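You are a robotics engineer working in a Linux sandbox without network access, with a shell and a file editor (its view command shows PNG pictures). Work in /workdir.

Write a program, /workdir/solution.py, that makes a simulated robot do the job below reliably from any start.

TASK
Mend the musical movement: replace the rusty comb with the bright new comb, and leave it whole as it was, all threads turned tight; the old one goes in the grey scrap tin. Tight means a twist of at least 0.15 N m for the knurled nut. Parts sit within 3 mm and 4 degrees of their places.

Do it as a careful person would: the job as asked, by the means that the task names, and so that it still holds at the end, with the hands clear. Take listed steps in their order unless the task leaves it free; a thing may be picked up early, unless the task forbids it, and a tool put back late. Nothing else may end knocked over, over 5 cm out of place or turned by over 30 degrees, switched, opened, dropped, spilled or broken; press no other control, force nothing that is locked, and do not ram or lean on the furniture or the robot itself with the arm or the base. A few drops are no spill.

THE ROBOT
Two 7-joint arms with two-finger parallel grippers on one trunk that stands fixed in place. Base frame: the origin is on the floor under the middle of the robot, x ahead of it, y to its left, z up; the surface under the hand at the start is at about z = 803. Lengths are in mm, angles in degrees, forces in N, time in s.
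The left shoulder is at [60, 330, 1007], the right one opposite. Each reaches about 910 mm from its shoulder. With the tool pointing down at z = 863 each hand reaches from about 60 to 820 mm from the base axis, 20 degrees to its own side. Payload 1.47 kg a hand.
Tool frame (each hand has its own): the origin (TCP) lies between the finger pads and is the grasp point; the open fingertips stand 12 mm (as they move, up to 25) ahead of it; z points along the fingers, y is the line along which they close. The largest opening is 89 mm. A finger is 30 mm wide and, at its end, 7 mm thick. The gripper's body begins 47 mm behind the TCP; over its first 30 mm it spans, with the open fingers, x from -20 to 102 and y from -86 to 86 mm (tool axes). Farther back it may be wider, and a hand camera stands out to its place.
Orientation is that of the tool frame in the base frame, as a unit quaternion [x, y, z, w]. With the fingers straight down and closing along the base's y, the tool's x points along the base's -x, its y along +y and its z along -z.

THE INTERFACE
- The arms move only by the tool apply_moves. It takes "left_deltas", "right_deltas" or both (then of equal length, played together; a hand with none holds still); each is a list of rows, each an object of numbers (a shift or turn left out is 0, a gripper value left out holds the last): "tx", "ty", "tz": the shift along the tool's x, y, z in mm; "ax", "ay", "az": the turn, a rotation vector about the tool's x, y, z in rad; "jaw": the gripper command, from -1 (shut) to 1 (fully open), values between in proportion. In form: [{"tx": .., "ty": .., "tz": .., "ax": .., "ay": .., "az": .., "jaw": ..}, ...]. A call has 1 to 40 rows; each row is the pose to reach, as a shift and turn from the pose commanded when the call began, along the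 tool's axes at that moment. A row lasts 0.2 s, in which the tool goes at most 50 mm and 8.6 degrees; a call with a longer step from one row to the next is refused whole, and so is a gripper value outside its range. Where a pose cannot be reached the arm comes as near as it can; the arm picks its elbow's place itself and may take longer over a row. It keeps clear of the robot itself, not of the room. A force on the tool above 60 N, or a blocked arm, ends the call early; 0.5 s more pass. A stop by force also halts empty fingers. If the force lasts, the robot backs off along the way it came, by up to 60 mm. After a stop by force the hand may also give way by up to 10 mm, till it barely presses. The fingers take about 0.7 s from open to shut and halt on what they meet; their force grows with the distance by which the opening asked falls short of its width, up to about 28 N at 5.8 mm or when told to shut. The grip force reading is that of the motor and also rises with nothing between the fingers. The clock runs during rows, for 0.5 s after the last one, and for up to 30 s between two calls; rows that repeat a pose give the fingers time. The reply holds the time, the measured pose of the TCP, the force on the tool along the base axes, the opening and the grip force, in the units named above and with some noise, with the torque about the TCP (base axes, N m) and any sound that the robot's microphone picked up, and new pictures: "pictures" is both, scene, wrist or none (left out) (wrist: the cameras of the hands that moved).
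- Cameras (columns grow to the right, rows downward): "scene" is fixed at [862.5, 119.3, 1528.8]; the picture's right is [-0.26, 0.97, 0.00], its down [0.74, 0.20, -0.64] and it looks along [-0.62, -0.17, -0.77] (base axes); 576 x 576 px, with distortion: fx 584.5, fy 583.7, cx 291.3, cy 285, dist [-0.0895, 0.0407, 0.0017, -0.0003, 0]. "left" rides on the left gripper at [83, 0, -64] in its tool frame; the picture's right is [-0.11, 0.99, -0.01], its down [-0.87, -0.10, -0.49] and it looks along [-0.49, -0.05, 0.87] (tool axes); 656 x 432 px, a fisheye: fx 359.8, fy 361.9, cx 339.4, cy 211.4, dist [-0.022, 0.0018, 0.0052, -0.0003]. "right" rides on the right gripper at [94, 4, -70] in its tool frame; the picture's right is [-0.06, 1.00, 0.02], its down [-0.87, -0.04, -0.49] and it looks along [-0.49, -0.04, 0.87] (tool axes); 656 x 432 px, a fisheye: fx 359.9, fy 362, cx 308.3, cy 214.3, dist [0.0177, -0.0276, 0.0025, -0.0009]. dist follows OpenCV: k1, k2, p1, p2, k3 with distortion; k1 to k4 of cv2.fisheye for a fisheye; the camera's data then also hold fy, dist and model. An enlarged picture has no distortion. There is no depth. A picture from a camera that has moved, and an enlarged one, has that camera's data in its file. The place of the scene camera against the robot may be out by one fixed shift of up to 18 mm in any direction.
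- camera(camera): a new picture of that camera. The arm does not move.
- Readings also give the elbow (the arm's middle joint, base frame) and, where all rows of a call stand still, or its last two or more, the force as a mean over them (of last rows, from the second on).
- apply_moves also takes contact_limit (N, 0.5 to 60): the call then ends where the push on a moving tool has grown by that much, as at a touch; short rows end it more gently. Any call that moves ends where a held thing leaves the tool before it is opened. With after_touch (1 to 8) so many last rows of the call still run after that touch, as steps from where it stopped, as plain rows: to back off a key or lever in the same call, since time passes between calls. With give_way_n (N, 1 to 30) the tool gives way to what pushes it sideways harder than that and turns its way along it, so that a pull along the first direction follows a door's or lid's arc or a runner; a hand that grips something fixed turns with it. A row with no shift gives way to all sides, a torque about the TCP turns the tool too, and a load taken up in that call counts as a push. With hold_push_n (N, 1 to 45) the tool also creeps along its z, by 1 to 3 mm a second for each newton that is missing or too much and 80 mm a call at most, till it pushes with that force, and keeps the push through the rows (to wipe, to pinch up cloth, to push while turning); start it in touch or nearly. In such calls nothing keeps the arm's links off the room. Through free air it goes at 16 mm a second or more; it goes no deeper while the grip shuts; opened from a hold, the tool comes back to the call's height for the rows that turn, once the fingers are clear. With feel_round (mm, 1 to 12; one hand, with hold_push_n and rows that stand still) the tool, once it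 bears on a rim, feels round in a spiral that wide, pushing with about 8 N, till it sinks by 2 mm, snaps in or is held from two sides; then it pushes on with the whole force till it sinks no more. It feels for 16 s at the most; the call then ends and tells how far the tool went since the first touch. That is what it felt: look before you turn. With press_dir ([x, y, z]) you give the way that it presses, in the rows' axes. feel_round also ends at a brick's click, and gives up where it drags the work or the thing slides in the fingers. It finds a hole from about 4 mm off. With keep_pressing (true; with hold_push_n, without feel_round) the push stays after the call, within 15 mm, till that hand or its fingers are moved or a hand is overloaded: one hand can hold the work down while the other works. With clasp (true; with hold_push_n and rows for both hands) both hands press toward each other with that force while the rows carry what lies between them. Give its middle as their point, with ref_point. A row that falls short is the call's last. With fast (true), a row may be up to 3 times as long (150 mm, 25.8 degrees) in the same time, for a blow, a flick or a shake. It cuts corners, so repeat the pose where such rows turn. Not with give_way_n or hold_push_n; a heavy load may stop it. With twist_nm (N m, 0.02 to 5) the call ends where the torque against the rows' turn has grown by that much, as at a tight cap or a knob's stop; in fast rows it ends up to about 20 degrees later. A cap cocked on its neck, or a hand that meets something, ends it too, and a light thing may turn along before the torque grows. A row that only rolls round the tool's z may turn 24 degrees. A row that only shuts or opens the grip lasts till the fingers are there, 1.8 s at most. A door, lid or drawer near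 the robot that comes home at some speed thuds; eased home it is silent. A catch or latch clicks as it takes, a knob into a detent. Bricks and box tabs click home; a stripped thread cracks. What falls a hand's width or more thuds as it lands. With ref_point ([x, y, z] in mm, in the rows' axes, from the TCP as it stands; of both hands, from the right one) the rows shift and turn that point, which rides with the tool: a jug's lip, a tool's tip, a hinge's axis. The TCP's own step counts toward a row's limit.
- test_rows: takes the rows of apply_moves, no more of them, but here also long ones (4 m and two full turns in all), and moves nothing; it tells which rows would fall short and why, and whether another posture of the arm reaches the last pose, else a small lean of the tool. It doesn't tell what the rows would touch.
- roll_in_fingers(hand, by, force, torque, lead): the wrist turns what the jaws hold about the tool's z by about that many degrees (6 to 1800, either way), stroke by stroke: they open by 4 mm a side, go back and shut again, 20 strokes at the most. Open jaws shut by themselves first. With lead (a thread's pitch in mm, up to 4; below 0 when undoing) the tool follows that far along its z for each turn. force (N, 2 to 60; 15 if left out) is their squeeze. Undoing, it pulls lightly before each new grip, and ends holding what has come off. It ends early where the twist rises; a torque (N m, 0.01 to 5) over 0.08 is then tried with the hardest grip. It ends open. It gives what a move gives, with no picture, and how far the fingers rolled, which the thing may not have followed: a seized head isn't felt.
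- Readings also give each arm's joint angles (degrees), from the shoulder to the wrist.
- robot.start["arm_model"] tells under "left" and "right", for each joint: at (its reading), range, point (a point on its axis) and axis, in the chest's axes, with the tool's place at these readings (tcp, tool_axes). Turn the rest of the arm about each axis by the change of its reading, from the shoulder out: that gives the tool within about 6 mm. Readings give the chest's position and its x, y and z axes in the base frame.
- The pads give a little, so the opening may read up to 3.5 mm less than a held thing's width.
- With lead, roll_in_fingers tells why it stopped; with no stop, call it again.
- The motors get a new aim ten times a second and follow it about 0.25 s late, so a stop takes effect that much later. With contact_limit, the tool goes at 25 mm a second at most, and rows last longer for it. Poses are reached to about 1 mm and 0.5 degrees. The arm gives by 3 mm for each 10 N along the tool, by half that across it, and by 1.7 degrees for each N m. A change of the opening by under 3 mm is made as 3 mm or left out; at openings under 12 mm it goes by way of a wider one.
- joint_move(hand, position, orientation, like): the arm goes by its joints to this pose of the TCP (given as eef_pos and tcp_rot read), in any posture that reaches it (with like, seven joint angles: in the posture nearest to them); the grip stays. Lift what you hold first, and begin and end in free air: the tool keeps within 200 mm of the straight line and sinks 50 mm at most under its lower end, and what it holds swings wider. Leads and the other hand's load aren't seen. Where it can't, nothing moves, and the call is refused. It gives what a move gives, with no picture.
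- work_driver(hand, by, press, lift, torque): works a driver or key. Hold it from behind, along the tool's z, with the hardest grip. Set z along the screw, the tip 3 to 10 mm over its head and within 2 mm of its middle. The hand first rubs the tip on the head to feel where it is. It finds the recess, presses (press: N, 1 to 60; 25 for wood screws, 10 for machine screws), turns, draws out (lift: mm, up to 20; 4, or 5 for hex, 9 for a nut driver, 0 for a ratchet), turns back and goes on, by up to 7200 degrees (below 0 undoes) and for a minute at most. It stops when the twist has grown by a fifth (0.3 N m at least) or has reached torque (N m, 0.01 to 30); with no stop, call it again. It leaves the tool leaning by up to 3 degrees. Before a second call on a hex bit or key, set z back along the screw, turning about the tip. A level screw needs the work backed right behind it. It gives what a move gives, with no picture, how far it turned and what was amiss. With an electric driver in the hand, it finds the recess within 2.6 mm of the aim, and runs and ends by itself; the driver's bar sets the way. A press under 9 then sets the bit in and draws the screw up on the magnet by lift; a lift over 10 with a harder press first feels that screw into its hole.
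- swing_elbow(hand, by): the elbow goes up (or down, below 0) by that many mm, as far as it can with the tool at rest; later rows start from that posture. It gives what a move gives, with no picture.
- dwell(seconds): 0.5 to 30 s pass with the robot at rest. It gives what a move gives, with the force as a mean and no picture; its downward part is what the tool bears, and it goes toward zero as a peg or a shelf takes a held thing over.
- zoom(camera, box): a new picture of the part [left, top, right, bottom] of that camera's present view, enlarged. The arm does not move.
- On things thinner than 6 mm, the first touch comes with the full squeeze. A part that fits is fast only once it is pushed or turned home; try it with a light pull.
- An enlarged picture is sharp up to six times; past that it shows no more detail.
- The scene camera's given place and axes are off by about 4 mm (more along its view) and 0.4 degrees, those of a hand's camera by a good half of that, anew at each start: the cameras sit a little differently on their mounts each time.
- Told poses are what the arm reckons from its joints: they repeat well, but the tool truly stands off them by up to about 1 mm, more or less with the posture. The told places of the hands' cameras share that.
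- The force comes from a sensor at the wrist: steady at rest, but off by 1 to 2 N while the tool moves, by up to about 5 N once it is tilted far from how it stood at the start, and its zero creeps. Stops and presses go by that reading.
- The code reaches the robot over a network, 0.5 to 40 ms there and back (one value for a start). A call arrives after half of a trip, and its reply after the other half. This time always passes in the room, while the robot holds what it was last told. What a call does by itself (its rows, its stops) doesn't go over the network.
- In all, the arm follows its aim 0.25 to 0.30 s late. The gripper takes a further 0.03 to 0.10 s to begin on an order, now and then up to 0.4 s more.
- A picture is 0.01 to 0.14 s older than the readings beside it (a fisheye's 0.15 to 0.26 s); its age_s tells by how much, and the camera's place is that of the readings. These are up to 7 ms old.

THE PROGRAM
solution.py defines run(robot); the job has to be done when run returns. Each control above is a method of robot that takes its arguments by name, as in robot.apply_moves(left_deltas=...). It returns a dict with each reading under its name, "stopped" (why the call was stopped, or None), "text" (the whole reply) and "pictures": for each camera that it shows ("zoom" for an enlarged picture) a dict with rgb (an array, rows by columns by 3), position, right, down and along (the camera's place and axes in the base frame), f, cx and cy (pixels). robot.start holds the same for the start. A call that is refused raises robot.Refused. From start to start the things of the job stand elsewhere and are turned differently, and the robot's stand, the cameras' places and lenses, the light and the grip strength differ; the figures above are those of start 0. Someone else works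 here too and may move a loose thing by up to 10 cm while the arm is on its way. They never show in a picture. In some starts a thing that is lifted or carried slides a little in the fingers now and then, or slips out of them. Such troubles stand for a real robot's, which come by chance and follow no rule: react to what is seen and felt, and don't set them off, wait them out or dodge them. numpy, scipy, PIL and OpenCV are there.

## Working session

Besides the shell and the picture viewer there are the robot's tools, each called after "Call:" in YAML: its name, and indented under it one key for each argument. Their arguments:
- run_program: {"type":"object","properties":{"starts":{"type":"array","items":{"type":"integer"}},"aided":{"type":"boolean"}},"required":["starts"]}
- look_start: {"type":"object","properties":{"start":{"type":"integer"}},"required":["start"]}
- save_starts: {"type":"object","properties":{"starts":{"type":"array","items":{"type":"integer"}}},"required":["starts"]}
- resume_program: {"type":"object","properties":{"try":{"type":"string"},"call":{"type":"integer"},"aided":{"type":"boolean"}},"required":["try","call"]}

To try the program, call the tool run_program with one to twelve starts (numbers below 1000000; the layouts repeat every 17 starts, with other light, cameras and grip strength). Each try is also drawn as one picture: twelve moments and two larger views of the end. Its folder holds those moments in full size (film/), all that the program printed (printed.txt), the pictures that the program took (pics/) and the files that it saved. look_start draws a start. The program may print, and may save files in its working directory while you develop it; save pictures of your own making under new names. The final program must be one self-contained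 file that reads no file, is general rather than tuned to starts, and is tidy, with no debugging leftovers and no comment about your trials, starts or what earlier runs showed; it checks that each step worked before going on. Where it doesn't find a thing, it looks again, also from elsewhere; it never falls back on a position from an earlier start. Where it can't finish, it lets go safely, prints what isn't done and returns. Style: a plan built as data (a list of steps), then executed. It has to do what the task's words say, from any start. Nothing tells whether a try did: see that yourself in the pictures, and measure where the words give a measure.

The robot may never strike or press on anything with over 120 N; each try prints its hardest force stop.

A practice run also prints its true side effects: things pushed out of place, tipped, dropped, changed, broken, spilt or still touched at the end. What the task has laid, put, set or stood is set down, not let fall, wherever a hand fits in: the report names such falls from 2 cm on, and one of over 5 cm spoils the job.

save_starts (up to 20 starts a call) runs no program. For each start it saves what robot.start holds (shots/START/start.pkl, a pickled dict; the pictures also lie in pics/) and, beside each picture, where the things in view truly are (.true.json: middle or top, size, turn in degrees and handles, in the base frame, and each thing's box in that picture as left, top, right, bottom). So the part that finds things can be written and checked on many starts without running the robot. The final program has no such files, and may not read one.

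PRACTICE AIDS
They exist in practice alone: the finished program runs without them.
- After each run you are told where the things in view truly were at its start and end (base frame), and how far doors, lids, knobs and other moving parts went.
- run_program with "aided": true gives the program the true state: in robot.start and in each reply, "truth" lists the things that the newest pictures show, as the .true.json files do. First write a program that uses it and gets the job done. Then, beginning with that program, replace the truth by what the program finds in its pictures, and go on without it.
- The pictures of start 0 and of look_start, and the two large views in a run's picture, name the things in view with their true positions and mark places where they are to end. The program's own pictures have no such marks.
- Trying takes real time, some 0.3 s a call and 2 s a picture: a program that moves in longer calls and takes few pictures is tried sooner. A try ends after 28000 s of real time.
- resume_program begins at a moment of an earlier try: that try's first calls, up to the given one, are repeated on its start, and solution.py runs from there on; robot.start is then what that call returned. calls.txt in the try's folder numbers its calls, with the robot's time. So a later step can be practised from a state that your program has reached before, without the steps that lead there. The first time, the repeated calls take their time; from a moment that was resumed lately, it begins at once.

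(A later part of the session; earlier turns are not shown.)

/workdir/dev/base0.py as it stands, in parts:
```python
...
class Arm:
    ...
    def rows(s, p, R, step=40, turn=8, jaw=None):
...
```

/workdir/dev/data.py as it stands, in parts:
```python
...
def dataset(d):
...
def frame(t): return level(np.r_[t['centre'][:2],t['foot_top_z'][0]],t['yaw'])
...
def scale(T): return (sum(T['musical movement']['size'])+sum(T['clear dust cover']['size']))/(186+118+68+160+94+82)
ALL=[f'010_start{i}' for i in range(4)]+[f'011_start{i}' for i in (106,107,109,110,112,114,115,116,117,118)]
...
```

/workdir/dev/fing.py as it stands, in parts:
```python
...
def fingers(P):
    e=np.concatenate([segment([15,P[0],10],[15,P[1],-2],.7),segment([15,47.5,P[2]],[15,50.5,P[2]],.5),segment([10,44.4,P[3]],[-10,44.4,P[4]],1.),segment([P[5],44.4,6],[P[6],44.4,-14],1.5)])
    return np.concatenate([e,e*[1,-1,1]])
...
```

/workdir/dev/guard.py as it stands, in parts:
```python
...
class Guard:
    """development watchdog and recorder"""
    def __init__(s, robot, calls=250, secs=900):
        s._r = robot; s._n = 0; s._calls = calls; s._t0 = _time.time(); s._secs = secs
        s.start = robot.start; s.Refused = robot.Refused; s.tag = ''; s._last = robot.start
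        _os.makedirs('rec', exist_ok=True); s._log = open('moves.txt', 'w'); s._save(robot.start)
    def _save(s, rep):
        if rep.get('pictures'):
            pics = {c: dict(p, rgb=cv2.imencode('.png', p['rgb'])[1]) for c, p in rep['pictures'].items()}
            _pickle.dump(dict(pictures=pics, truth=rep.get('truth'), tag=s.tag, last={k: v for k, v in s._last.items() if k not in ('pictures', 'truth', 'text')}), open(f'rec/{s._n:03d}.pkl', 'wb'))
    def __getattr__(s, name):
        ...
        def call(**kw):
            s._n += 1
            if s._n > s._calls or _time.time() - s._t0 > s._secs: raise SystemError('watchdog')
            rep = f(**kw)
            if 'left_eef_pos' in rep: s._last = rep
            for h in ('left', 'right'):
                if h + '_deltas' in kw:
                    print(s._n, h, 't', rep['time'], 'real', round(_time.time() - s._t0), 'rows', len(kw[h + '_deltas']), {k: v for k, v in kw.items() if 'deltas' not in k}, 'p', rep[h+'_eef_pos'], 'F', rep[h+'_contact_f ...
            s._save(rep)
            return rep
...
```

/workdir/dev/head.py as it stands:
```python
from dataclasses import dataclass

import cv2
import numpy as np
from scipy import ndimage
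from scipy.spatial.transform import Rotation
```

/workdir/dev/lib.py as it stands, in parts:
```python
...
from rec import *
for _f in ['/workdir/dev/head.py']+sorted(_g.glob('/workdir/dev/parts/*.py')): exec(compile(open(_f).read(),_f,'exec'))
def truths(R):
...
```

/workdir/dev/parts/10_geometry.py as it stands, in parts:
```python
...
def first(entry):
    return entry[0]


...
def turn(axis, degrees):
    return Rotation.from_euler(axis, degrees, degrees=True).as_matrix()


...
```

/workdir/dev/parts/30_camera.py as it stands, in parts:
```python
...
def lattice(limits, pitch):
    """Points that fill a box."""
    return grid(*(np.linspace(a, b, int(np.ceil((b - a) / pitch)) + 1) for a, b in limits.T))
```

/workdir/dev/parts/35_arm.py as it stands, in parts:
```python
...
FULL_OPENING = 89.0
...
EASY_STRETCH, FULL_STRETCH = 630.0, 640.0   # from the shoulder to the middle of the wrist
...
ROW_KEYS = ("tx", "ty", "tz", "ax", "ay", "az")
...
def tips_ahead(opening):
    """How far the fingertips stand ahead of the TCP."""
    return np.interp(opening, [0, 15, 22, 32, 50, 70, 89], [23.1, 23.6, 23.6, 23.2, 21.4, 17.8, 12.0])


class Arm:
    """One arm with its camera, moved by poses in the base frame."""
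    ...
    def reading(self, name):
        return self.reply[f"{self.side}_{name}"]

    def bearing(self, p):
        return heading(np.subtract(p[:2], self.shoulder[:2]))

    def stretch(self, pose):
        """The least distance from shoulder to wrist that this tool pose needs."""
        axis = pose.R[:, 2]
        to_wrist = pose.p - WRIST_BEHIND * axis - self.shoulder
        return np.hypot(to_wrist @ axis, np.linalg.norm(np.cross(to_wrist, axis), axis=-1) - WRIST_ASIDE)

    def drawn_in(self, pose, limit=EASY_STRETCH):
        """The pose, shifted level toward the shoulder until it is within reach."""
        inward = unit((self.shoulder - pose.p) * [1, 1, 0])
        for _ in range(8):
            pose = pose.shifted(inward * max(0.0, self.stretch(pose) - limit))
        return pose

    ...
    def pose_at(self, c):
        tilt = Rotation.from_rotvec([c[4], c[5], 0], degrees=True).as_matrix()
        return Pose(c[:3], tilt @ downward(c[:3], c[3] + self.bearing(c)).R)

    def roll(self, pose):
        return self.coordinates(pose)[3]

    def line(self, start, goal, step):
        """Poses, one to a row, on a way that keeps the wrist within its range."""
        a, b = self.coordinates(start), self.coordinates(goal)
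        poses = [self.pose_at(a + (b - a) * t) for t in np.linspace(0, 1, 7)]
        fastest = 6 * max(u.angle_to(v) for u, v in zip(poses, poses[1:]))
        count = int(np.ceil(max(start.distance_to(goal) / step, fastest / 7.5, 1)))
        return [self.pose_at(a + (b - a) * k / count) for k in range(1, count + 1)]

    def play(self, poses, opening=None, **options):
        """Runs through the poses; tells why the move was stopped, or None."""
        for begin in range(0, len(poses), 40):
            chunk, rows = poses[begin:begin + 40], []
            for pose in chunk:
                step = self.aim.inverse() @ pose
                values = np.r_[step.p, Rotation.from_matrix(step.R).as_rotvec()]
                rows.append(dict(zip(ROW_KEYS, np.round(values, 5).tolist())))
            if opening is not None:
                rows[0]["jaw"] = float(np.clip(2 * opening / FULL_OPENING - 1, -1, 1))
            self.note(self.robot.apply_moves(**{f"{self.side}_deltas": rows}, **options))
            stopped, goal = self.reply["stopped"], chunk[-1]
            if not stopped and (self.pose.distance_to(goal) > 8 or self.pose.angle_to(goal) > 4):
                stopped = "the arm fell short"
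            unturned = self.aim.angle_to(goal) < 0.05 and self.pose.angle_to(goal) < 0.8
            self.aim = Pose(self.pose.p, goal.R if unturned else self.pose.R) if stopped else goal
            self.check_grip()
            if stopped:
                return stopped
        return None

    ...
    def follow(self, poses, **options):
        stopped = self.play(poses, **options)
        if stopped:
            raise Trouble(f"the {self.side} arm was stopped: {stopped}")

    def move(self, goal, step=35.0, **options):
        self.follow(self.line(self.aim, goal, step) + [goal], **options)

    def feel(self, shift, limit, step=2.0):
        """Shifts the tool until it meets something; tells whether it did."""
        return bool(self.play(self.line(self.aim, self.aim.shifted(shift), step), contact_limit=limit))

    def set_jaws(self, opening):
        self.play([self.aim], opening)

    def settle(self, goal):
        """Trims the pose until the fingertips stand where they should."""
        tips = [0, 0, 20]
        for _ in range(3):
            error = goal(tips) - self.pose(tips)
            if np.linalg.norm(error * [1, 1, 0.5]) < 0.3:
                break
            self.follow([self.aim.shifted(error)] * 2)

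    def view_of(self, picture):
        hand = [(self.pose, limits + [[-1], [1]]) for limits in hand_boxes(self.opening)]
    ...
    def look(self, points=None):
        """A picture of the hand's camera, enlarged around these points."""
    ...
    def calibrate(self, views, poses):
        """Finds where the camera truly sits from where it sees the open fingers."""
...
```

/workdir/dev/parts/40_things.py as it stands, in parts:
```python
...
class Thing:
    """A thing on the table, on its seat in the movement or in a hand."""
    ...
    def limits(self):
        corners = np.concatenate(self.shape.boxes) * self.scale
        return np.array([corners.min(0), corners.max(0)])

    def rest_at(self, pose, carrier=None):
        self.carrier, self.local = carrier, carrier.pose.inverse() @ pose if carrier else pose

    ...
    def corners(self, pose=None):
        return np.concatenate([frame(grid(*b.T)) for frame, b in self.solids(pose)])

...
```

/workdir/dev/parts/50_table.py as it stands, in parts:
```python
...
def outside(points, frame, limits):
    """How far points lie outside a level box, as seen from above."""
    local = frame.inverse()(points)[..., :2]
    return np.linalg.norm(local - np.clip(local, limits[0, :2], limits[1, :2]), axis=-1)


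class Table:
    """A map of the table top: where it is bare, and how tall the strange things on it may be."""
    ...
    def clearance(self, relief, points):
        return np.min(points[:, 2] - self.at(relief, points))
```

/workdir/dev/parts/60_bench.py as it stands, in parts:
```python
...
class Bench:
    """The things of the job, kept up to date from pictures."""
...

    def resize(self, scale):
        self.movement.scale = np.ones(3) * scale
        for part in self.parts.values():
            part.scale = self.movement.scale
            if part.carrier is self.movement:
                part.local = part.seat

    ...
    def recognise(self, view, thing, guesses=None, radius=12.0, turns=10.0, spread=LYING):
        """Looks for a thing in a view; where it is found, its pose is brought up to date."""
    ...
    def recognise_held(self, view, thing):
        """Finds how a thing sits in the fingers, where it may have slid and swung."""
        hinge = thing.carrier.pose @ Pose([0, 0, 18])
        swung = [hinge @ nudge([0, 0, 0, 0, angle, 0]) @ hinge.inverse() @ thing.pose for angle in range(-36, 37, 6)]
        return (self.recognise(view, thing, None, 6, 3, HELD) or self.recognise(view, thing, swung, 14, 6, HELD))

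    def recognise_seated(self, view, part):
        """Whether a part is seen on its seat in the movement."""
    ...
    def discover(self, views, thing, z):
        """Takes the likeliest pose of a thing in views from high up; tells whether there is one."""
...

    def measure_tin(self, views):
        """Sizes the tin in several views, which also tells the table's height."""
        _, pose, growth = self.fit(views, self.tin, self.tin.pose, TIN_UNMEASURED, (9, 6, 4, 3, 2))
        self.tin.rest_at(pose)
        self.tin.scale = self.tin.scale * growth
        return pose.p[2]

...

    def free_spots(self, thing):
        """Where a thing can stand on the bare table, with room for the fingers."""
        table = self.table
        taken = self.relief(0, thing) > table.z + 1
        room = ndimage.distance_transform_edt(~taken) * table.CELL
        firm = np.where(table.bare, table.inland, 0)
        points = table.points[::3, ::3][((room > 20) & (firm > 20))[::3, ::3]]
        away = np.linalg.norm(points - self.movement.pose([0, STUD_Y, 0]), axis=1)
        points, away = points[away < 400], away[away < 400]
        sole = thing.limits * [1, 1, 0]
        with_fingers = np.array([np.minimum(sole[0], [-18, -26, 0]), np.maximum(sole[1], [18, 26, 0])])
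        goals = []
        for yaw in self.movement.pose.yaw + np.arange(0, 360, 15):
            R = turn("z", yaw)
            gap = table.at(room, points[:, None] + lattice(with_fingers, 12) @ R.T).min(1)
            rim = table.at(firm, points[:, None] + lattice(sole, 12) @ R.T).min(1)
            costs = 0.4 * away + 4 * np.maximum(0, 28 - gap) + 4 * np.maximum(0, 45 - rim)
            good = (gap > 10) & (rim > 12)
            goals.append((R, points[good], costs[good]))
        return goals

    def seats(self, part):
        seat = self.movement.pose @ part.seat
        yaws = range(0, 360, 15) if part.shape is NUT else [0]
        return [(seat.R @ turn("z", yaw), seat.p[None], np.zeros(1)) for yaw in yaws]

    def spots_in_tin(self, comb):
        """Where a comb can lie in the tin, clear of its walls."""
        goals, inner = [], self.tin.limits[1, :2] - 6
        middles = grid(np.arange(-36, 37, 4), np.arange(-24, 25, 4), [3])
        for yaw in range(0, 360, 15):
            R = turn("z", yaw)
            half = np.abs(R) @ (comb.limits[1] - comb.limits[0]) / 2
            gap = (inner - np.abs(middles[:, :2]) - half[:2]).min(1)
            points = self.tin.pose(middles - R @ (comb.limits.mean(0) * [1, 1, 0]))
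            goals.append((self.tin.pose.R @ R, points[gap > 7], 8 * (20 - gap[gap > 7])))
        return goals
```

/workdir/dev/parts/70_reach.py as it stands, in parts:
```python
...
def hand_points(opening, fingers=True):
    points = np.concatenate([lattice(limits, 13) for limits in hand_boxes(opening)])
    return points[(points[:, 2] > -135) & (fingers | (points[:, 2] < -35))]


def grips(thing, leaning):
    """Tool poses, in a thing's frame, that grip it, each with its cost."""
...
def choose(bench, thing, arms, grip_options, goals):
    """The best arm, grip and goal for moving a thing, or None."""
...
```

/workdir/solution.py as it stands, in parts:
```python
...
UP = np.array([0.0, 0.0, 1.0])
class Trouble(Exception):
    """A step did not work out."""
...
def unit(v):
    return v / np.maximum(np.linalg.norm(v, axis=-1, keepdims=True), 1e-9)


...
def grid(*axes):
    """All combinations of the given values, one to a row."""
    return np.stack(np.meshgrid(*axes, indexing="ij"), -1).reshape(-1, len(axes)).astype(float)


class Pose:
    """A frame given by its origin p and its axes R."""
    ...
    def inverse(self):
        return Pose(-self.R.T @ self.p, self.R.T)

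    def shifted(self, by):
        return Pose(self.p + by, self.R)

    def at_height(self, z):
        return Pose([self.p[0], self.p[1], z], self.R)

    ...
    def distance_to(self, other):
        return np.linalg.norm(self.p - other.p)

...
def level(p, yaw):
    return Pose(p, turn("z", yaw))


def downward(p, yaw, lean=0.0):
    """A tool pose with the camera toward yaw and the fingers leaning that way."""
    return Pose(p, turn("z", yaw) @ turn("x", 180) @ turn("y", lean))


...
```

```bash
cd /workdir/dev && cat > parts/80_mender.py <<'E'


# ----------------------------------------------------------------- the work

SURVEY_ROUNDS = (((440, 100), (750, 100), (720, 320), (470, 320)),
                 ((330, 40), (600, 20), (620, 480), (330, 480)))
PITCH, STROKE = 0.8, 264.0
TIGHT = 0.24                # N m, with a margin over the 0.15 that are asked for
FEELING_ROUND = [(0, 0), (0, 0), (1.4, 0), (-1.4, 0), (0, 1.4), (0, -1.4), (2.6, 0), (-2.6, 0)]


class Mender:
    """The skills that the steps of the plan call on."""

    def __init__(self, robot):
        self.arms = [Arm(robot, side) for side in ("left", "right")]
        self.bench = Bench()

    # Moving about

    def rest(self, arm):
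        if not arm.resting:
            arm.move(arm.drawn_in(arm.aim.at_height(max(arm.aim.p[2], ROUGH_TABLE_HEIGHT + 190))))
            arm.move(arm.pose_at([300, 420 * arm.outward, ROUGH_TABLE_HEIGHT + 350, -100 * arm.outward, 0, 0]))
            arm.resting = True

    def use(self, arm):
        for other in self.arms:
            if other is not arm:
                self.rest(other)
        arm.resting = False

    def nearest_arm(self, point):
        return min(self.arms, key=lambda arm: (not arm.held, np.linalg.norm(point - arm.shoulder)))

    def travel(self, arm, goal):
        """Brings the hand and its load to a pose, or as near above it as the things there allow."""
        self.use(arm)
        table, relief = self.bench.table, self.bench.relief(12)
        load = [arm.held.local(lattice(arm.held.limits, 13))] if arm.held else []
        points = np.concatenate([hand_points(arm.opening), *load])
        way = [arm.aim] + arm.line(arm.aim, goal, 22)
        needs = np.array([pose.p[2] + max(0, 12 - table.clearance(relief, pose(points))) for pose in way])
        arch = np.minimum(np.maximum.accumulate(needs), np.maximum.accumulate(needs[::-1])[::-1])
        way = [pose.at_height(z) for pose, z in zip(way, ndimage.maximum_filter1d(arch, 3))]
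        way = [arm.aim] + [arm.drawn_in(pose, FULL_STRETCH + 3) for pose in
                           (way[0], *way, way[-1], *[goal.at_height(needs[-1])] * 3)]
        arm.follow([pose for a, b in zip(way, way[1:]) for pose in arm.line(a, b, 30)])

    # Looking

    def overlook(self, arm, point, radius):
        """A view from higher up of the table around a point."""
        point = np.array([point[0], point[1], self.bench.table.z])
        pose = Pose(point + UP * 190, arm.aim.R) if arm.held else arm.camera_over(point + UP * 300)
        self.travel(arm, arm.drawn_in(pose))
        return arm.look(point + grid([-radius, radius], [-radius, radius], [20]))

    def search(self, thing):
        """Looks for a thing that is not where it was, in widening steps."""
        bench, last = self.bench, thing.pose
        thing.rest_at(level([*last.p[:2], bench.table.z], last.yaw))
        start, turns = thing.pose, 60 if thing is bench.movement else 180
        for offset in sorted(grid([0, -150, 150], [0, -150, 150], [0]), key=np.linalg.norm):
            guess = start.shifted(offset)
            view = self.overlook(self.nearest_arm(guess.p), guess.p, 110 + 0.6 * thing.limits[1, 0])
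            if bench.recognise(view, thing, [guess], 125, turns):
                return
        raise Trouble(f"the {thing.name} is not to be seen")

    def locate(self, arm, thing):
        """Looks at a thing from where the hand is; tells whether it is seen there, else searches for it."""
        bench = self.bench
        base = thing.carrier or thing
        view = arm.look(base.pose(grid(*(base.limits + [[-18, -18, 0], [18, 18, 0]]).T)))
        if not bench.recognise(view, base):
            self.search(base)
        elif base is thing or bench.recognise_seated(view, thing):
            return True
        else:
            raise Trouble(f"the {thing.name} is not seen in its place")
        return False

    def survey(self):
        bench, views = self.bench, []
        wanted = (bench.tin, bench.movement, bench.parts["new comb"])
        for stations in SURVEY_ROUNDS:
            for arm in self.arms:
                self.use(arm)
                arm.set_jaws(FULL_OPENING)
                shots = []
                for x, y in stations:
                    arm.move(arm.drawn_in(arm.camera_over([x, y * arm.outward, ROUGH_TABLE_HEIGHT + 430])))
                    shots.append((arm.look(), arm.pose))
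                views += arm.calibrate(*zip(*shots))
            if bench.discover(views, bench.tin, ROUGH_TABLE_HEIGHT):
                z = bench.measure_tin(views)
                if all(bench.discover(views, thing, z) for thing in wanted[1:]):
                    bench.table = Table(views, z, wanted)
                    return
        raise Trouble("the movement, the new comb and the tin are not all to be seen")

    def touch_table(self):
        bench, probe = self.bench, Thing("fingertip", NUT)
        choice = choose(bench, probe, self.arms, grips(probe, False)[:1], bench.free_spots(probe))
        if not choice:
            raise Trouble("no bare table is within reach")
        arm, grip, spot = choice
        arm.set_jaws(15)
        self.travel(arm, (spot @ grip).shifted(UP * 18))
        if not arm.feel(UP * (bench.table.z - 12 + tips_ahead(15) - arm.pose.p[2]), 3):
            bench.table.shun(spot.p)
            raise Trouble("the table is not where it seemed to be")
        bench.table.z = arm.pose.p[2] - tips_ahead(arm.opening)
        for thing in bench.things:
            if not thing.carrier:
                thing.rest_at(thing.pose.at_height(bench.table.z))

    def measure_movement(self):
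        movement = self.bench.movement
        for offset in ([0, 0, 0], [-40, 0, 0], [0, 40, 0]):
            if self.bench.measure_movement(self.overlook(self.nearest_arm(movement.pose.p), movement.pose.p + offset, 125)):
                return
        raise Trouble("the movement is not seen clearly")

    # Taking and putting

    def reach_over(self, thing, plan_grip):
        """Brings open fingers over a thing, until it is seen right under them."""
        for _ in range(6):
            arm, grip = plan_grip()
            self.use(arm)
            arm.set_jaws(thing.shape.grip[2])
            expected = thing.pose
            self.travel(arm, expected @ grip)
            if self.locate(arm, thing) and expected.distance_to(thing.pose) < 8:
                return arm, thing.pose @ grip
        raise Trouble(f"the {thing.name} is not seen under the fingers")

    def line_up(self, arm, tool):
        above = tool.at_height(arm.aim.p[2])
        arm.move(above)
        arm.settle(above)

    def close_on(self, arm, thing, tool):
        self.line_up(arm, tool)
        if arm.feel(UP * (tool.p[2] - arm.pose.p[2]), 4):
            if arm.pose.p[2] > tool.p[2] + 2.5:
                raise Trouble(f"the fingers met something on their way to the {thing.name}")
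            tool = tool.at_height(max(tool.p[2], arm.pose.p[2] + 0.6))
        arm.settle(tool)
        arm.set_jaws(0)
        if not -3.5 < arm.opening - thing.width < 2.5:
            raise Trouble(f"the fingers did not close on the {thing.name}")

    def lift(self, arm, thing):
        """Draws a gripped thing straight up, clear of the studs or the table."""
        movement = self.bench.movement
        top = movement.pose.p[2] + (STUD_TOP + 4) * movement.scale[2] if thing.carrier is movement else thing.pose.p[2] + 6
        thing.rest_at(thing.pose, arm)
        arm.held = thing
        for _ in range(3):
            if not arm.feel(UP * max(1, top - thing.pose.p[2]), 7, 3):
                return
        raise Trouble(f"the {thing.name} does not come free")

    def take(self, thing, goals):
        """Picks a thing up for these goals; it goes by way of the table where one grip cannot do."""
        bench = self.bench

        def direct():
            return choose(bench, thing, self.arms, grips(thing, False), goals(thing))

        def plan_grip():
            choice = direct() or choose(bench, thing, self.arms, grips(thing, True), self.halfway(thing))
            if not choice:
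                raise Trouble(f"the {thing.name} is out of reach")
            return choice[:2]

        for _ in range(3):
            if thing.carrier not in self.arms:
                arm, tool = self.reach_over(thing, plan_grip)
                self.close_on(arm, thing, tool)
                self.lift(arm, thing)
            arm = thing.carrier
            if choose(bench, thing, [arm], [(0, thing.local.inverse())], goals(thing)):
                return arm
            self.set_down(arm, self.halfway)
        raise Trouble(f"the {thing.name} cannot be brought within reach of its place")

    def halfway(self, thing):
        """Free spots that cost the less, the better both arms reach them."""
        return [(R, points, costs + 5 * np.maximum(
            0, np.max([np.linalg.norm((points - arm.shoulder)[:, :2], axis=1) for arm in self.arms], 0) - 660))
            for R, points, costs in self.bench.free_spots(thing)]

    def carry_over(self, arm, goals, host=None):
        """Brings a held thing over a goal, with its grip and the host seen afresh; gives its pose there."""
        bench, thing = self.bench, arm.held
        for _ in range(5):
            choice = choose(bench, thing, [arm], [(0, thing.local.inverse())], goals(thing))
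            if not choice:
                raise Trouble(f"no place for the {thing.name} is within reach")
            _, grip, goal = choice
            self.travel(arm, goal @ grip)
            view = arm.look(np.concatenate([t.pose(grid(*(t.limits + [[-14], [14]]).T)) for t in (thing, host or thing)]))
            if not bench.recognise_held(view, thing) and host is bench.movement:
                raise Trouble(f"the {thing.name} is not seen clearly between the fingers")
            if not host:
                return goal
            expected = host.pose
            if not bench.recognise(view, host):
                self.search(host)
            elif expected.distance_to(host.pose) < 10:
                return host.pose @ expected.inverse() @ goal
        raise Trouble(f"the {host.name} is not seen under the hand")

    def lower(self, arm, goal):
        """Lowers the held thing until it bears on something; gives its height over the goal."""
        thing = arm.held
        self.line_up(arm, goal @ thing.local.inverse())
        met = arm.feel(UP * (goal.p[2] - 5 - thing.pose.p[2]), 3)
        return thing.pose.p[2] - goal.p[2] if met else -np.inf

    def let_go(self, arm, pose, carrier=None):
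        thing, arm.held = arm.held, None
        thing.rest_at(pose, carrier)
        arm.set_jaws(thing.shape.grip[2])
        self.travel(arm, arm.aim)

    def set_down(self, arm, goals):
        thing = arm.held
        for _ in range(4):
            goal = self.carry_over(arm, goals)
            if abs(self.lower(arm, goal)) < 8:
                self.let_go(arm, goal)
                self.locate(arm, thing)
                return
            self.bench.table.shun(goal.p)
        raise Trouble(f"no firm place is found for the {thing.name}")

    # Turning the nuts

    def grip_nut(self, nut, roll):
        """Grips a nut on its stud, with the wrist rolled so that a whole stroke lies ahead."""
        def plan_grip():
            arm = self.nearest_arm(nut.pose.p)
            tip = UP * (NUT.grip[0] + tips_ahead(nut.width))
            return arm, nut.pose.inverse() @ downward(nut.pose.p + tip, arm.bearing(nut.pose.p) + roll)

        arm, tool = self.reach_over(nut, plan_grip)
        self.close_on(arm, nut, tool)
        return arm, tool

    def regrip(self, arm, nut, tool):
        arm.set_jaws(nut.width + 9)
        back = arm.screwing(arm.roll(tool) - arm.roll(arm.aim), 23.5, 0)
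        arm.follow(back + arm.line(back[-1], tool, 5))
        arm.settle(tool)
        arm.set_jaws(0)
        if not -3.5 < arm.opening - nut.width < 2.5:
            raise Trouble(f"the fingers did not close on the {nut.name}")

    def unscrew(self, name):
        nut = self.bench.parts[name]
        if nut.carrier is not self.bench.movement:
            return
        arm, tool = self.grip_nut(nut, -STROKE / 2)
        arm.move(arm.aim.shifted(-UP * 2.8))      # pressed down, the movement does not turn along
        arm.follow(arm.screwing(60, 6, PITCH))
        arm.move(arm.aim.shifted(UP * 2.8))
        for _ in range(14):
            arm.follow(arm.screwing(STROKE / 2 - arm.roll(arm.aim), 23.5, PITCH))
            end = arm.aim
            if not arm.feel(UP * 4, 3, 0.6):
                nut.rest_at(nut.pose.at_height(arm.pose.p[2] - tips_ahead(nut.width) - NUT.grip[0]), nut.carrier)
                return self.lift(arm, nut)
            arm.move(end)
            tool = tool.at_height(end.p[2])
            self.regrip(arm, nut, tool)
        raise Trouble(f"the {name} does not come off")

    def tighten(self, name):
        nut, movement = self.bench.parts[name], self.bench.movement
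        arm, tool = self.grip_nut(nut, STROKE / 2)
        lowest = tool.p[2] - nut.local.p[2] + nut.seat.p[2]
        for _ in range(14):
            arm.move(arm.aim.shifted(-UP))
            seated = arm.play(arm.screwing(-STROKE, 12, PITCH), twist_nm=0.07)
            tool = tool.at_height(max(lowest, tool.p[2] - PITCH * STROKE / 360))
            self.regrip(arm, nut, tool)
            if seated and self.pull_tight(arm):
                nut.rest_at(movement.pose @ nut.seat, movement)
                arm.set_jaws(NUT.grip[2])
                self.travel(arm, arm.aim)
                if self.locate(arm, nut) and nut.local.p[2] > nut.seat.p[2] + 2:
                    raise Trouble(f"the {name} is fast but not down on the bar")
                return
            if seated:
                self.regrip(arm, nut, tool)
        raise Trouble(f"the {name} does not come tight")

    def pull_tight(self, arm):
        """Turns a seated nut on in small steps, pressing the movement down, until the twist is reached."""
        arm.move(arm.aim.shifted(-UP * 2.8))
        slack = arm.reading("moment")[2]
        for _ in range(24):
            arm.follow(arm.screwing(-4, 4, PITCH) * 3)
            if abs(arm.reading("moment")[2] - slack) >= TIGHT:
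                return True
        return False

    # Whole steps

    def set_aside(self, name):
        self.set_down(self.take(self.bench.parts[name], self.bench.free_spots), self.bench.free_spots)

    def scrap(self, name):
        bench, comb = self.bench, self.bench.parts[name]
        arm = self.take(comb, bench.spots_in_tin)
        goal = self.carry_over(arm, bench.spots_in_tin, bench.tin)
        if not -8 < self.lower(arm, goal) < 10:
            raise Trouble(f"the {name} does not come down on the floor of the tin")
        self.let_go(arm, goal.at_height(comb.pose.p[2]))
        self.locate(arm, comb)
        if outside(comb.corners(), bench.tin.pose, bench.tin.limits).max() > 0:
            raise Trouble(f"the {name} does not lie in the tin")

    def fit(self, name):
        bench, part = self.bench, self.bench.parts[name]
        arm = self.take(part, bench.seats)
        for offset in FEELING_ROUND:
            seat = self.carry_over(arm, bench.seats, bench.movement)
            height = self.lower(arm, seat.shifted(arm.aim.R @ [*offset, 0] * [1, 1, 0]))
            if -4 < height < (7.0 if part.shape is NUT else 2.0):
                self.let_go(arm, bench.movement.pose @ part.seat, bench.movement)
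                self.locate(arm, part)
                return
            arm.feel(UP * max(2, bench.movement.pose.p[2] + STUD_TOP * part.scale[2] + 4 - part.pose.p[2]), 7, 3)
        raise Trouble(f"the {name} does not go down onto its seat")

    def withdraw(self):
        for arm in self.arms:
            self.rest(arm)

    def recover(self):
        """Frees the hands after something went wrong; what is still held stays in hand."""
        for arm in self.arms:
            if arm.held and arm.opening < 0.5 * arm.held.width:
                arm.held.rest_at(level([*arm.held.pose.p[:2], self.bench.table.z], arm.held.pose.yaw))
                arm.held = None
            if not arm.held:
                arm.set_jaws(max(arm.opening, 34))
            if self.bench.table and not arm.resting:
                self.travel(arm, arm.aim)

    def give_up(self):
        for arm in self.arms:
            if arm.held:
                self.set_down(arm, self.bench.free_spots)
        self.withdraw()
E
cat > parts/90_plan.py <<'E'


# ----------------------------------------------------------------- the plan

PLAN = [
    ("find the things on the table", Mender.survey),
    ("feel the height of the table", Mender.touch_table),
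    ("measure the movement", Mender.measure_movement),
    ("take off the cover", Mender.set_aside, "cover"),
    ("undo the first nut", Mender.unscrew, "first nut"),
    ("set the first nut aside", Mender.set_aside, "first nut"),
    ("undo the second nut", Mender.unscrew, "second nut"),
    ("set the second nut aside", Mender.set_aside, "second nut"),
    ("take off the clamp bar", Mender.set_aside, "clamp bar"),
    ("put the rusty comb in the tin", Mender.scrap, "rusty comb"),
    ("fit the new comb", Mender.fit, "new comb"),
    ("put the clamp bar back", Mender.fit, "clamp bar"),
    ("put the second nut on its stud", Mender.fit, "second nut"),
    ("tighten the second nut", Mender.tighten, "second nut"),
    ("put the first nut on its stud", Mender.fit, "first nut"),
    ("tighten the first nut", Mender.tighten, "first nut"),
    ("put the cover back", Mender.fit, "cover"),
    ("take the hands away", Mender.withdraw),
]
ATTEMPTS = 3


def carry_out(robot, mender, title, skill, *arguments):
    """Tries one step a few times; tells whether it worked."""
    for attempt in range(ATTEMPTS):
        try:
            if attempt:
                mender.recover()
            skill(mender, *arguments)
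            return True
        except (Trouble, robot.Refused) as trouble:
            print(f"{title}: {trouble}")
    return False


def run(robot):
    mender = Mender(robot)
    for index, step in enumerate(PLAN):
        if not carry_out(robot, mender, *step):
            carry_out(robot, mender, "let go", Mender.give_up)
            print("Not done:", "; ".join(title for title, *_ in PLAN[index:]))
            return
    print("The movement is mended.")
E
python3 - <<'E'
p='/workdir/dev/parts/'
s=open(p+'35_arm.py').read()
s=s.replace('''            chunk, rows = poses[begin:begin + 40], []
            for pose in chunk:
                step = self.aim.inverse() @ pose
                values = np.r_[step.p, Rotation.from_matrix(step.R).as_rotvec()]
                rows.append(dict(zip(ROW_KEYS, np.round(values, 5).tolist())))
''','''            chunk, rows, turned = poses[begin:begin + 40], [], np.zeros(3)
            for pose in chunk:
                step = self.aim.inverse() @ pose
                short = Rotation.from_matrix(step.R).as_rotvec()
                turned = short - 2 * np.pi * unit(short) if np.linalg.norm(short - turned) > np.pi else short
                rows.append(dict(zip(ROW_KEYS, np.round(np.r_[step.p, turned], 5).tolist())))
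''')
s=s.replace("self.line(self.aim, goal, step) + [goal], **options)","self.line(self.aim, goal, step) + [goal] * 2, **options)")
s=s.replace('''            self.follow([self.aim.shifted(error)] * 2)
''','''            self.follow([self.aim.shifted(error)] * 2)
        self.aim = Pose(goal.p, self.aim.R)
''')
s=s.replace('''    def play(self''','''    def screwing(self, degrees, pace, pitch):
        """Poses that roll the tool, counterclockwise from above, and follow a thread."""
        angles = np.linspace(0, degrees, int(np.ceil(max(abs(degrees) / pace, 1))) + 1)[1:]
        return [self.aim @ level([0, 0, -pitch * angle / 360], -angle) for angle in angles]

    def camera_over(self, point):
        """The tool pose in which the camera looks down from a point."""
        tool = downward([0, 0, 0], self.bearing(point), 30)
        return tool.shifted(point - tool(self.lens.pose.p))

    def play(self''')
open(p+'35_arm.py','w').write(s)
s=open(p+'50_table.py').read()
s+='''
    def shun(self, point):
        self.bare &= np.linalg.norm((self.points - point)[..., :2], axis=-1) > 30
'''
open(p+'50_table.py','w').write(s)
E
cat > hooks.py <<'E'


# ======== development hooks
def _log(*a): print(_G._n if _G else 0, *a, file=_LOG, flush=True)
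_G = None; _LOG = None; _TRUTH = {}
def _fmt(p): return f"({p.p[0]:.1f} {p.p[1]:.1f} {p.p[2]:.1f} y{p.yaw:.1f} t{p.tilt:.1f})"
def _wrap(cls, name, after):
    f = getattr(cls, name)
    def g(*a, **k):
        r = f(*a, **k); after(r, *a, **k); return r
    setattr(cls, name, g)
def _after_fit(r, b, views, thing, guess, spread, *a):
    d = guess.inverse() @ r[1]; _FITS.append(f"{r[0]:.2f}")
_FITS = []
def _after_rec(r, b, view, thing, *a, **k):
    extra = ''
    if isinstance(thing.carrier, Arm): extra = 'inhand ' + _fmt(thing.local)
    elif thing.carrier: extra = 'local ' + _fmt(thing.seat.inverse() @ thing.local)
    _log('  see', thing.name, r, ' '.join(_FITS), _fmt(thing.pose), f'hue {thing.hue(view, thing.pose):.2f}', extra); _FITS.clear()
_wrap(Bench, 'fit', _after_fit); _wrap(Bench, 'recognise', _after_rec); _wrap(Bench, 'recognise_seated', _after_rec)
_wrap(Bench, 'discover', lambda r, b, v, t, z: _log('  discover', t.name, r, _fmt(t.pose) if r else ''))
_wrap(Bench, 'measure_movement', lambda r, b, v: (_log('  measure', r, _FITS, b.movement.scale[0], _fmt(b.movement.pose)), _FITS.clear()))
_wrap(Arm, 'calibrate', lambda r, a, *x: _log('  lens', a.side, a.lens_error.round(2)))
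_wrap(Mender, 'lower', lambda r, m, a, g: _log('  lower', a.held.name, round(r, 1), _fmt(g)))
_wrap(Mender, 'close_on', lambda r, m, a, t, tool: _log('  grip', t.name, a.side, a.opening, f'w {t.width:.1f} roll {a.roll(tool):.0f} tilt {tool.tilt:.0f} stretch {a.stretch(tool):.0f} dz {a.pose.p[2]-tool.p[2]:.1f}'))
_look = Arm.look
def _look2(self, points=None):
    b = _M.bench
    _G.state = dict(side=self.side, lens_error=self.lens_error, z=b.table.z if b.table else None,
        things={t.name: (t.local.p, t.local.R, t.scale, getattr(t.carrier, 'name', None) or getattr(t.carrier, 'side', None)) for t in b.things})
    return _look(self, points)
Arm.look = _look2
_carry_out = carry_out
def carry_out(robot, mender, title, *a):
    global _M
    _M = mender; robot.tag = title; _log('STEP', title, 't', robot._last['time'], 'real', round(_time.time() - robot._t0), 'cpu', round(_time.process_time()))
    print('#', title, file=robot._log)
    if title == 'measure the movement':
        t = mender.bench.table; _pickle.dump(dict(bare=t.bare, inland=t.inland.astype('f2'), heights=t.heights.astype('u1')), open('table.pkl', 'wb'))
    return _carry_out(robot, mender, title, *a)
_Trouble_init = Trouble.__init__
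def _tinit(self, *a): _Trouble_init(self, *a); _log('TROUBLE', *a)
Trouble.__init__ = _tinit
_run = run
def run(robot):
    global _G, _LOG
    _LOG = open('log.txt', 'w'); _G = Guard(robot, CALLS, SECS)
    _run(_G)
    _log('END t', _G._last['time'], 'real', round(_time.time() - _G._t0), 'cpu', round(_time.process_time()))
CALLS, SECS = 1100, 4000
E
sed -i "s/truth=rep.get('truth'), tag=s.tag,/truth=rep.get('truth'), tag=s.tag, state=s.state,/; s/s.tag = ''; /s.tag = ''; s.state = None; /" guard.py
sed -i "s/rep\['stopped'\] or '', file/rep['stopped'] or '', {k: v for k, v in rep.items() if 'sound' in k or 'hear' in k} or '', file/" guard.py
cat > build.sh <<'E'
#!/bin/sh
cd /workdir
if [ "$1" = final ]; then cat dev/head.py dev/parts/*.py > solution.py
else cat dev/head.py dev/parts/*.py dev/guard.py dev/hooks.py > solution.py; [ -n "$1" ] && printf '%s\n' "$1" >> solution.py; fi
python3 -c "import solution" && python3 -m pyflakes solution.py 2>/dev/null; wc -l solution.py
E
chmod +x build.sh; ./build.sh 'CALLS, SECS = 800, 1800'
cat > /tmp/a.py <<'E'
import sys,time; sys.path.insert(0,'/workdir/dev')
from data import *
class Rb: start=pickle.load(open('/workdir/shots/0/start.pkl','rb'))
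for d in ALL[4:]:
    T,V,D=dataset(d); m=Mender(Rb); b=m.bench; vs=V['survey']; t0=time.time()
    b.discover(vs,b.tin,803); z=b.measure_tin(vs); z0=T['musical movement']['foot_top_z'][0]
    w=(b.tin,b.movement,b.parts['new comb']); ok=[b.discover(vs,t,z) for t in w[1:]]; b.table=Table(vs,z,w); b.table.z=z0
    for t in w: t.rest_at(t.pose.at_height(z0))
    t1=time.time(); r=b.measure_movement(V['movement'][0]); t2=time.time()
    print(d[-3:],round(z-z0,1),r,round(b.movement.scale[0]-scale(T),4),(b.movement.pose.p-frame(T['musical movement']).p)[:2].round(1),b.recognise(V['tin'][0],b.tin),end=' ')
    for n in ('cover','first nut','second nut','clamp bar','rusty comb','new comb'):
        p=b.parts[n]; c=choose(b,p,m.arms,grips(p,False),{'rusty comb':b.spots_in_tin,'new comb':b.seats}.get(n,b.free_spots)(p))
        if c: print(c[0].side[0],round(c[1].tilt),b.movement.pose.inverse()(c[2].p)[:2].round(),end=' '); p.rest_at(c[2])
        else: print(n,'NONE',end=' ')
    print(round(t1-t0),round(t2-t1),round(time.time()-t2))
E
python3 /tmp/a.py
```

```text
1352 solution.py
106 0.4 True 0.0016 [ 0.5 -0.3] True r 15 [-176.  -55.] r 0 [134. -67.] r 0 [ -71. -102.] r 0 [211. -79.] r 0 [226.  23.] r 0 [  0. -25.] 24 8 1
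107 5.2 True 0.0042 [ 0.3 -0.4] True l 15 [-175.   -7.] l 0 [ 111. -105.] l 0 [ 54. -98.] r 0 [ 181. -111.] r 0 [212.  -1.] r 0 [  0. -24.] 25 8 2
109 -0.1 True -0.0021 [0.8 0.4] True l 15 [-230.   25.] l 0 [ 229. -116.] l 0 [ 53. -92.] clamp bar NONE l 0 [203. -12.] l 0 [  0. -24.] 24 7 1
110 2.9 True 0.0013 [ 0.2 -0.4] True l 50 [-169.   45.] l 0 [134. -70.] l 0 [ 75. -93.] clamp bar NONE l 0 [205.  15.] l 0 [  0. -24.] 21 7 1
112 1.6 True -0.0008 [-1.1 -0.2] True r 15 [-214.   15.] l 0 [243. -25.] r 0 [-153.  105.] l 0 [ -45. -100.] l 0 [181.  68.] l 0 [ -0. -23.] 23 7 1
114 -6.6 True 0.0037 [0.3 1.1] True l 30 [-205.   63.] l 0 [136. -79.] l 0 [-149.  -50.] l 0 [  68. -103.] l 0 [231.   5.] l 0 [  0. -24.] 22 7 1
115 -2.6 True 0.0015 [0.7 0.7] True l 0 [-219.  -79.] l 0 [141. -34.] l 0 [-74. -98.] l 0 [-365. -126.] rusty comb NONE l 0 [  0. -25.] 22 7 1
116 0.9 True 0.0042 [ 0.6 -1.1] True r 15 [-208.   63.] l 0 [ -37. -113.] r 0 [138. -74.] l 0 [ 23. -96.] l 0 [196.  38.] l 0 [  0. -23.] 21 7 2
117 2.8 True 0.0024 [-0.9 -0.1] True r 15 [-133.  129.] l 0 [132. -71.] r 0 [ 76. -94.] r 0 [ 13. -98.] r 0 [206.  12.] r 0 [  0. -23.] 22 7 1
118 -1.3 True -0.0016 [ 0.3 -1. ] True r 42 [-208.   -4.] r 0 [129. -43.] second nut NONE r 0 [ 64. 116.] r 0 [189.  56.] r 0 [  0. -24.] 23 7 1
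```

```bash
cd /workdir/dev && cat > ed.py <<'E'
def sub(part, old, new, count=1):
    import glob
    f=glob.glob(f'/workdir/dev/parts/{part}*.py')[0]; s=open(f).read()
    assert old in s, (part, old[:60])
    open(f,'w').write(s.replace(old,new) if count==0 else s.replace(old,new,count))
def between(part, a, b, new):
    import glob
    f=glob.glob(f'/workdir/dev/parts/{part}*.py')[0]; s=open(f).read()
    i=s.index(a); j=s.index(b,i+1) if b else len(s)
    open(f,'w').write(s[:i]+new+s[j:])
E
python3 - <<'E'
from ed import *
between('60','    def free_spots',None,'''    def free_spots(self, thing):
        """Where a thing can stand on the bare table, with room for the fingers."""
        table = self.table
        room = ndimage.distance_transform_edt(self.relief(0, thing) < table.z + 1) * table.CELL
        firm = np.where(table.bare, table.inland, 0)
        away = np.linalg.norm(table.points - self.movement.pose([0, STUD_Y, 0]), axis=-1)
        near = ((room > 15) & (firm > 15) & (away < 380))[::2, ::2]
        points, away = table.points[::2, ::2][near] * [1, 1, 0] + UP * table.z, away[::2, ::2][near]
        sole, span = lattice(thing.limits * [1, 1, 0], 13), thing.shape.grip[2] / 2 + 12
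        with_fingers = np.concatenate([sole, lattice(box(-14, 14, -span, span, 0, 0), 13)])
        goals = []
        for yaw in self.movement.pose.yaw + np.arange(0, 360, 12):
            R = turn("z", yaw)
            gap = table.at(room, points[:, None] + with_fingers @ R.T).min(1) - 6 * thing.shape.clear
            rim = table.at(firm, points[:, None] + sole @ R.T).min(1)
            costs = 0.4 * away + 6 * np.maximum(0, 22 - gap) + 6 * np.maximum(0, 40 - rim)
            good = (gap > 5) & (rim > 10)
            goals.append((R, points[good], costs[good]))
        return goals

    def seats(self, part):
        seat = self.movement.pose @ part.seat
        yaws = range(0, 360, 15) if part.shape is NUT else [0]
        return [(seat.R @ turn("z", yaw), seat.p[None], np.zeros(1)) for yaw in yaws]

    def spots_in_tin(self, comb):
        """Where a comb can be put on the tin's floor: flat or, to reach farther, edge first."""
        goals, inner = [], self.tin.limits[1, :2] - 6
        middles = grid(np.arange(-36, 37, 4), np.arange(-24, 25, 4), [3])
        for yaw, toward, tilt in np.concatenate([grid(range(0, 360, 15), [0], [0]),
                                                 grid(range(0, 360, 15), range(0, 360, 45), [8, 16])]):
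            R = turn("z", toward) @ turn("x", tilt) @ turn("z", yaw - toward)
            corners = comb.corners(Pose(R=R))
            low, high = corners.min(0), corners.max(0)
            gap = (inner - np.abs(middles[:, :2]) - (high - low)[:2] / 2).min(1)
            points = self.tin.pose(middles - [*(low + high)[:2] / 2, low[2]])
            goals.append((self.tin.pose.R @ R, points[gap > 7], 8 * (20 - gap[gap > 7]) + 15 * tilt - 10 * low[2]))
        return goals
''')
between('60','    def measure_tin','    def measure_movement','''    def triangulate(self, views, thing):
        """Fits a thing in several views; tells the height at which it lies."""
        spread = TIN_UNMEASURED if thing is self.tin else (*TIN_UNMEASURED[:7], 0)
        _, pose, growth = self.fit(views, thing, thing.pose, spread, (7, 5, 3, 2, 1.5))
        thing.rest_at(pose)
        thing.scale = thing.scale * growth
        return pose.p[2]

''')
sub('80','''            if bench.discover(views, bench.tin, ROUGH_TABLE_HEIGHT):
                z = bench.measure_tin(views)
                if all(bench.discover(views, thing, z) for thing in wanted[1:]):
                    bench.table = Table(views, z, wanted)
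                    return
''','''            if all(bench.discover(views, thing, ROUGH_TABLE_HEIGHT) for thing in (bench.tin, comb)):
                z = 0.3 * bench.triangulate(views, bench.tin) + 0.7 * bench.triangulate(views, comb)
                if bench.discover(views, bench.movement, z):
                    bench.table = Table(views, z, (bench.movement, bench.tin, comb))
                    return bench.lay_table_at(z)
''')
sub('80','''        bench, views = self.bench, []
        wanted = (bench.tin, bench.movement, bench.parts["new comb"])
''','''        bench, comb, views = self.bench, self.bench.parts["new comb"], []
''')
between('80','        bench.table.z = arm.pose','    def measure_movement','''        bench.lay_table_at(arm.pose.p[2] - tips_ahead(arm.opening))

''')
sub('60','    def resize(','''    def lay_table_at(self, z):
        self.table.z = z
        for thing in self.things:
            if not thing.carrier:
                thing.rest_at(thing.pose.at_height(z))

    def resize(''')
between('80','    def set_aside','    def scrap','''    def parking(self, thing):
        """Free spots; a nut leaves the best one for the clamp bar, which needs more room."""
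        bench, bar = self.bench, self.bench.parts["clamp bar"]
        spots = bench.free_spots(thing)
        kept = thing.shape is NUT and bar.carrier and choose(bench, bar, self.arms, grips(bar, False), bench.free_spots(bar))
        return [(R, points, costs + 300 * (outside(points, kept[2], bar.limits) < 42))
                for R, points, costs in spots] if kept else spots

    def set_aside(self, name):
        self.set_down(self.take(self.bench.parts[name], self.parking), self.parking)

''')
sub('80',"self.let_go(arm, goal.at_height(comb.pose.p[2]))","self.let_go(arm, level([*goal.p[:2], comb.corners()[:, 2].min()], goal.yaw))")
E
sed -i "s/b.discover(vs,b.tin,803); z=b.measure_tin(vs);/c=b.parts['new comb'];b.discover(vs,b.tin,803);b.discover(vs,c,803); z1=b.triangulate(vs,b.tin);z=b.triangulate(vs,c);/; s/for t in w\[1:\]/for t in w[1:2]/; s/get(n,b.free_spots)/get(n,m.parking)/" /tmp/a.py; ./build.sh 'CALLS, SECS = 800, 1800'; python3 /tmp/a.py
```

```text
1364 solution.py
106 -0.4 True 0.0016 [ 0.5 -0.3] True r 15 [-175.  -44.] r 0 [ -72. -113.] r 0 [134. -27.] r 0 [148. -81.] r 0 [226.  23.] r 0 [  0. -25.] 22 7 3
107 2.2 True 0.0042 [ 0.3 -0.4] True l 15 [-177.    8.] r 0 [ 174. -109.] l 0 [124. -41.] r 0 [  90. -109.] r 0 [212.  -0.] r 0 [  0. -24.] 22 7 4
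109 0.9 True -0.0021 [0.8 0.4] True l 15 [-223.   24.] l 0 [ 233. -117.] l 0 [137. -60.] l 0 [ 62. -98.] l 0 [203. -12.] l 0 [  0. -24.] 23 7 3
110 0.2 True 0.0013 [ 0.2 -0.4] True l 50 [-178.   39.] l 0 [117.  53.] l 0 [218. -58.] l 0 [136. -67.] l 0 [205.  15.] l 0 [  0. -24.] 22 7 3
112 -2.7 True -0.0008 [-1.1 -0.2] True r 15 [-200.   -1.] l 0 [232. -43.] r 0 [-73. -85.] r 0 [-152.   99.] l 0 [181.  68.] l 0 [  0. -23.] 22 7 4
114 -1.8 True 0.0039 [0.4 1.1] True l 15 [207.  -6.] l 0 [-80. 100.] l 0 [-126.   -9.] l 0 [-142.   76.] l 0 [-231.   -5.] l 0 [ -0. -24.] 22 7 3
115 0.8 True 0.0015 [0.7 0.7] True l 0 [-184.  -21.] l 0 [136. -38.] l 0 [-256. -151.] l 0 [ -82. -106.] l 0 [214.  57.] l 0 [  0. -25.] 22 7 3
116 0.6 True 0.0042 [ 0.6 -1.1] True r 15 [-202.   62.] r 0 [124. -78.] r 0 [166. -72.] l 0 [ -11. -109.] l 0 [196.  36.] l 0 [  0. -23.] 22 7 4
117 1.1 True 0.0025 [-0.9 -0.1] True r 15 [-136.  123.] l 0 [ 53. -89.] r 0 [112. -15.] r 0 [132. -71.] r 0 [206.  13.] r 0 [  0. -23.] 21 7 4
118 -1.5 True -0.0016 [ 0.3 -1. ] True r 42 [-210.   -1.] r 0 [133. -51.] second nut NONE r 0 [188. 155.] r 0 [189.  56.] r 0 [  0. -24.] 21 7 3
```

Call:
run_program:
  starts: [0]
  aided: true

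```text
start 0: the program ran to its end; ended at 949 s after 549 calls; force stops 0; side effects: none; picture: runs/012_start0/film.png
truly, at the start (base frame, mm): bright new comb middle [331.0, -24.0, 808.0], turned -134.0 degrees; brass clamp bar middle [527.0, 48.0, 857.0], turned -136.0 degrees; clear dust cover middle [543.0, 31.0, 865.0], turned -136.0 degrees; knurled nut middle [546.0, 66.0, 867.0], turned -136.0 degrees; knurled nut middle [508.0, 29.0, 867.0], turned -136.0 degrees; rusty comb middle [534.0, 41.0, 847.0], turned -136.0 degrees; scrap tin top [407.0, -115.0, 807.0], turned -156.0 degrees; lighter trigger middle [528.0, -201.0, 833.0], slid to -0.0 (shut 0.0, open 3.0); grey scrap tin middle [407.0, -115.0, 814.0], turned -156.0 degrees; long gas lighter middle [507.0, -224.0, 815.0], turned -132.0 degrees; candle snuffer middle [593.0, -287.0, 821.0], turned -123.0 degrees; pillar candle middle [617.0, -389.0, 840.0], turned -149.0 degrees; musical movement middle [543.0, 31.0, 837.0], turned -136.0 degrees; plant jug middle [719.0, -94.0, 863.0], turned -83.0 degrees; pillar candle middle [763.0, -328.0, 850.0], turned -136.0 degrees
truly, at the end (base frame, mm): bright new comb middle [534.0, 27.0, 847.0], turned -164.0 degrees; brass clamp bar middle [532.0, 37.0, 857.0], turned -165.0 degrees; clear dust cover middle [538.0, 14.0, 865.0], turned -164.0 degrees; knurled nut middle [557.0, 44.0, 867.0], turned 81.0 degrees; knurled nut middle [506.0, 30.0, 867.0], turned 136.0 degrees; rusty comb middle [409.0, -119.0, 812.0], turned -156.0 degrees; scrap tin top [406.0, -116.0, 807.0], turned -156.0 degrees; pillar candle middle [617.0, -389.0, 840.0], turned -149.0 degrees; lighter trigger middle [528.0, -201.0, 833.0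], slid to -0.0 (shut 0.0, open 3.0)
truly, parts that move: lighter trigger slides from 0 (shut) to 3 (open) mm: -0 at the start, -0 to -0 on the way, -0 at the end; music box crank turns from 0 (shut) to 360 (open) degrees: -0 at the start, -0 to -0 on the way, -0 at the end; music box lid turns from 0 (shut) to 100 (open) degrees: -0 at the start, -0 to -0 on the way, -0 at the end; typewriter stop key slides from 0 (shut) to 12 (open) mm: -0 at the start, -0 to -0 on the way, -0 at the end; typewriter P key slides from 0 (shut) to 12 (open) mm: -0 at the start, -0 to -0 on the way, -0 at the end
The movement is mended.
```

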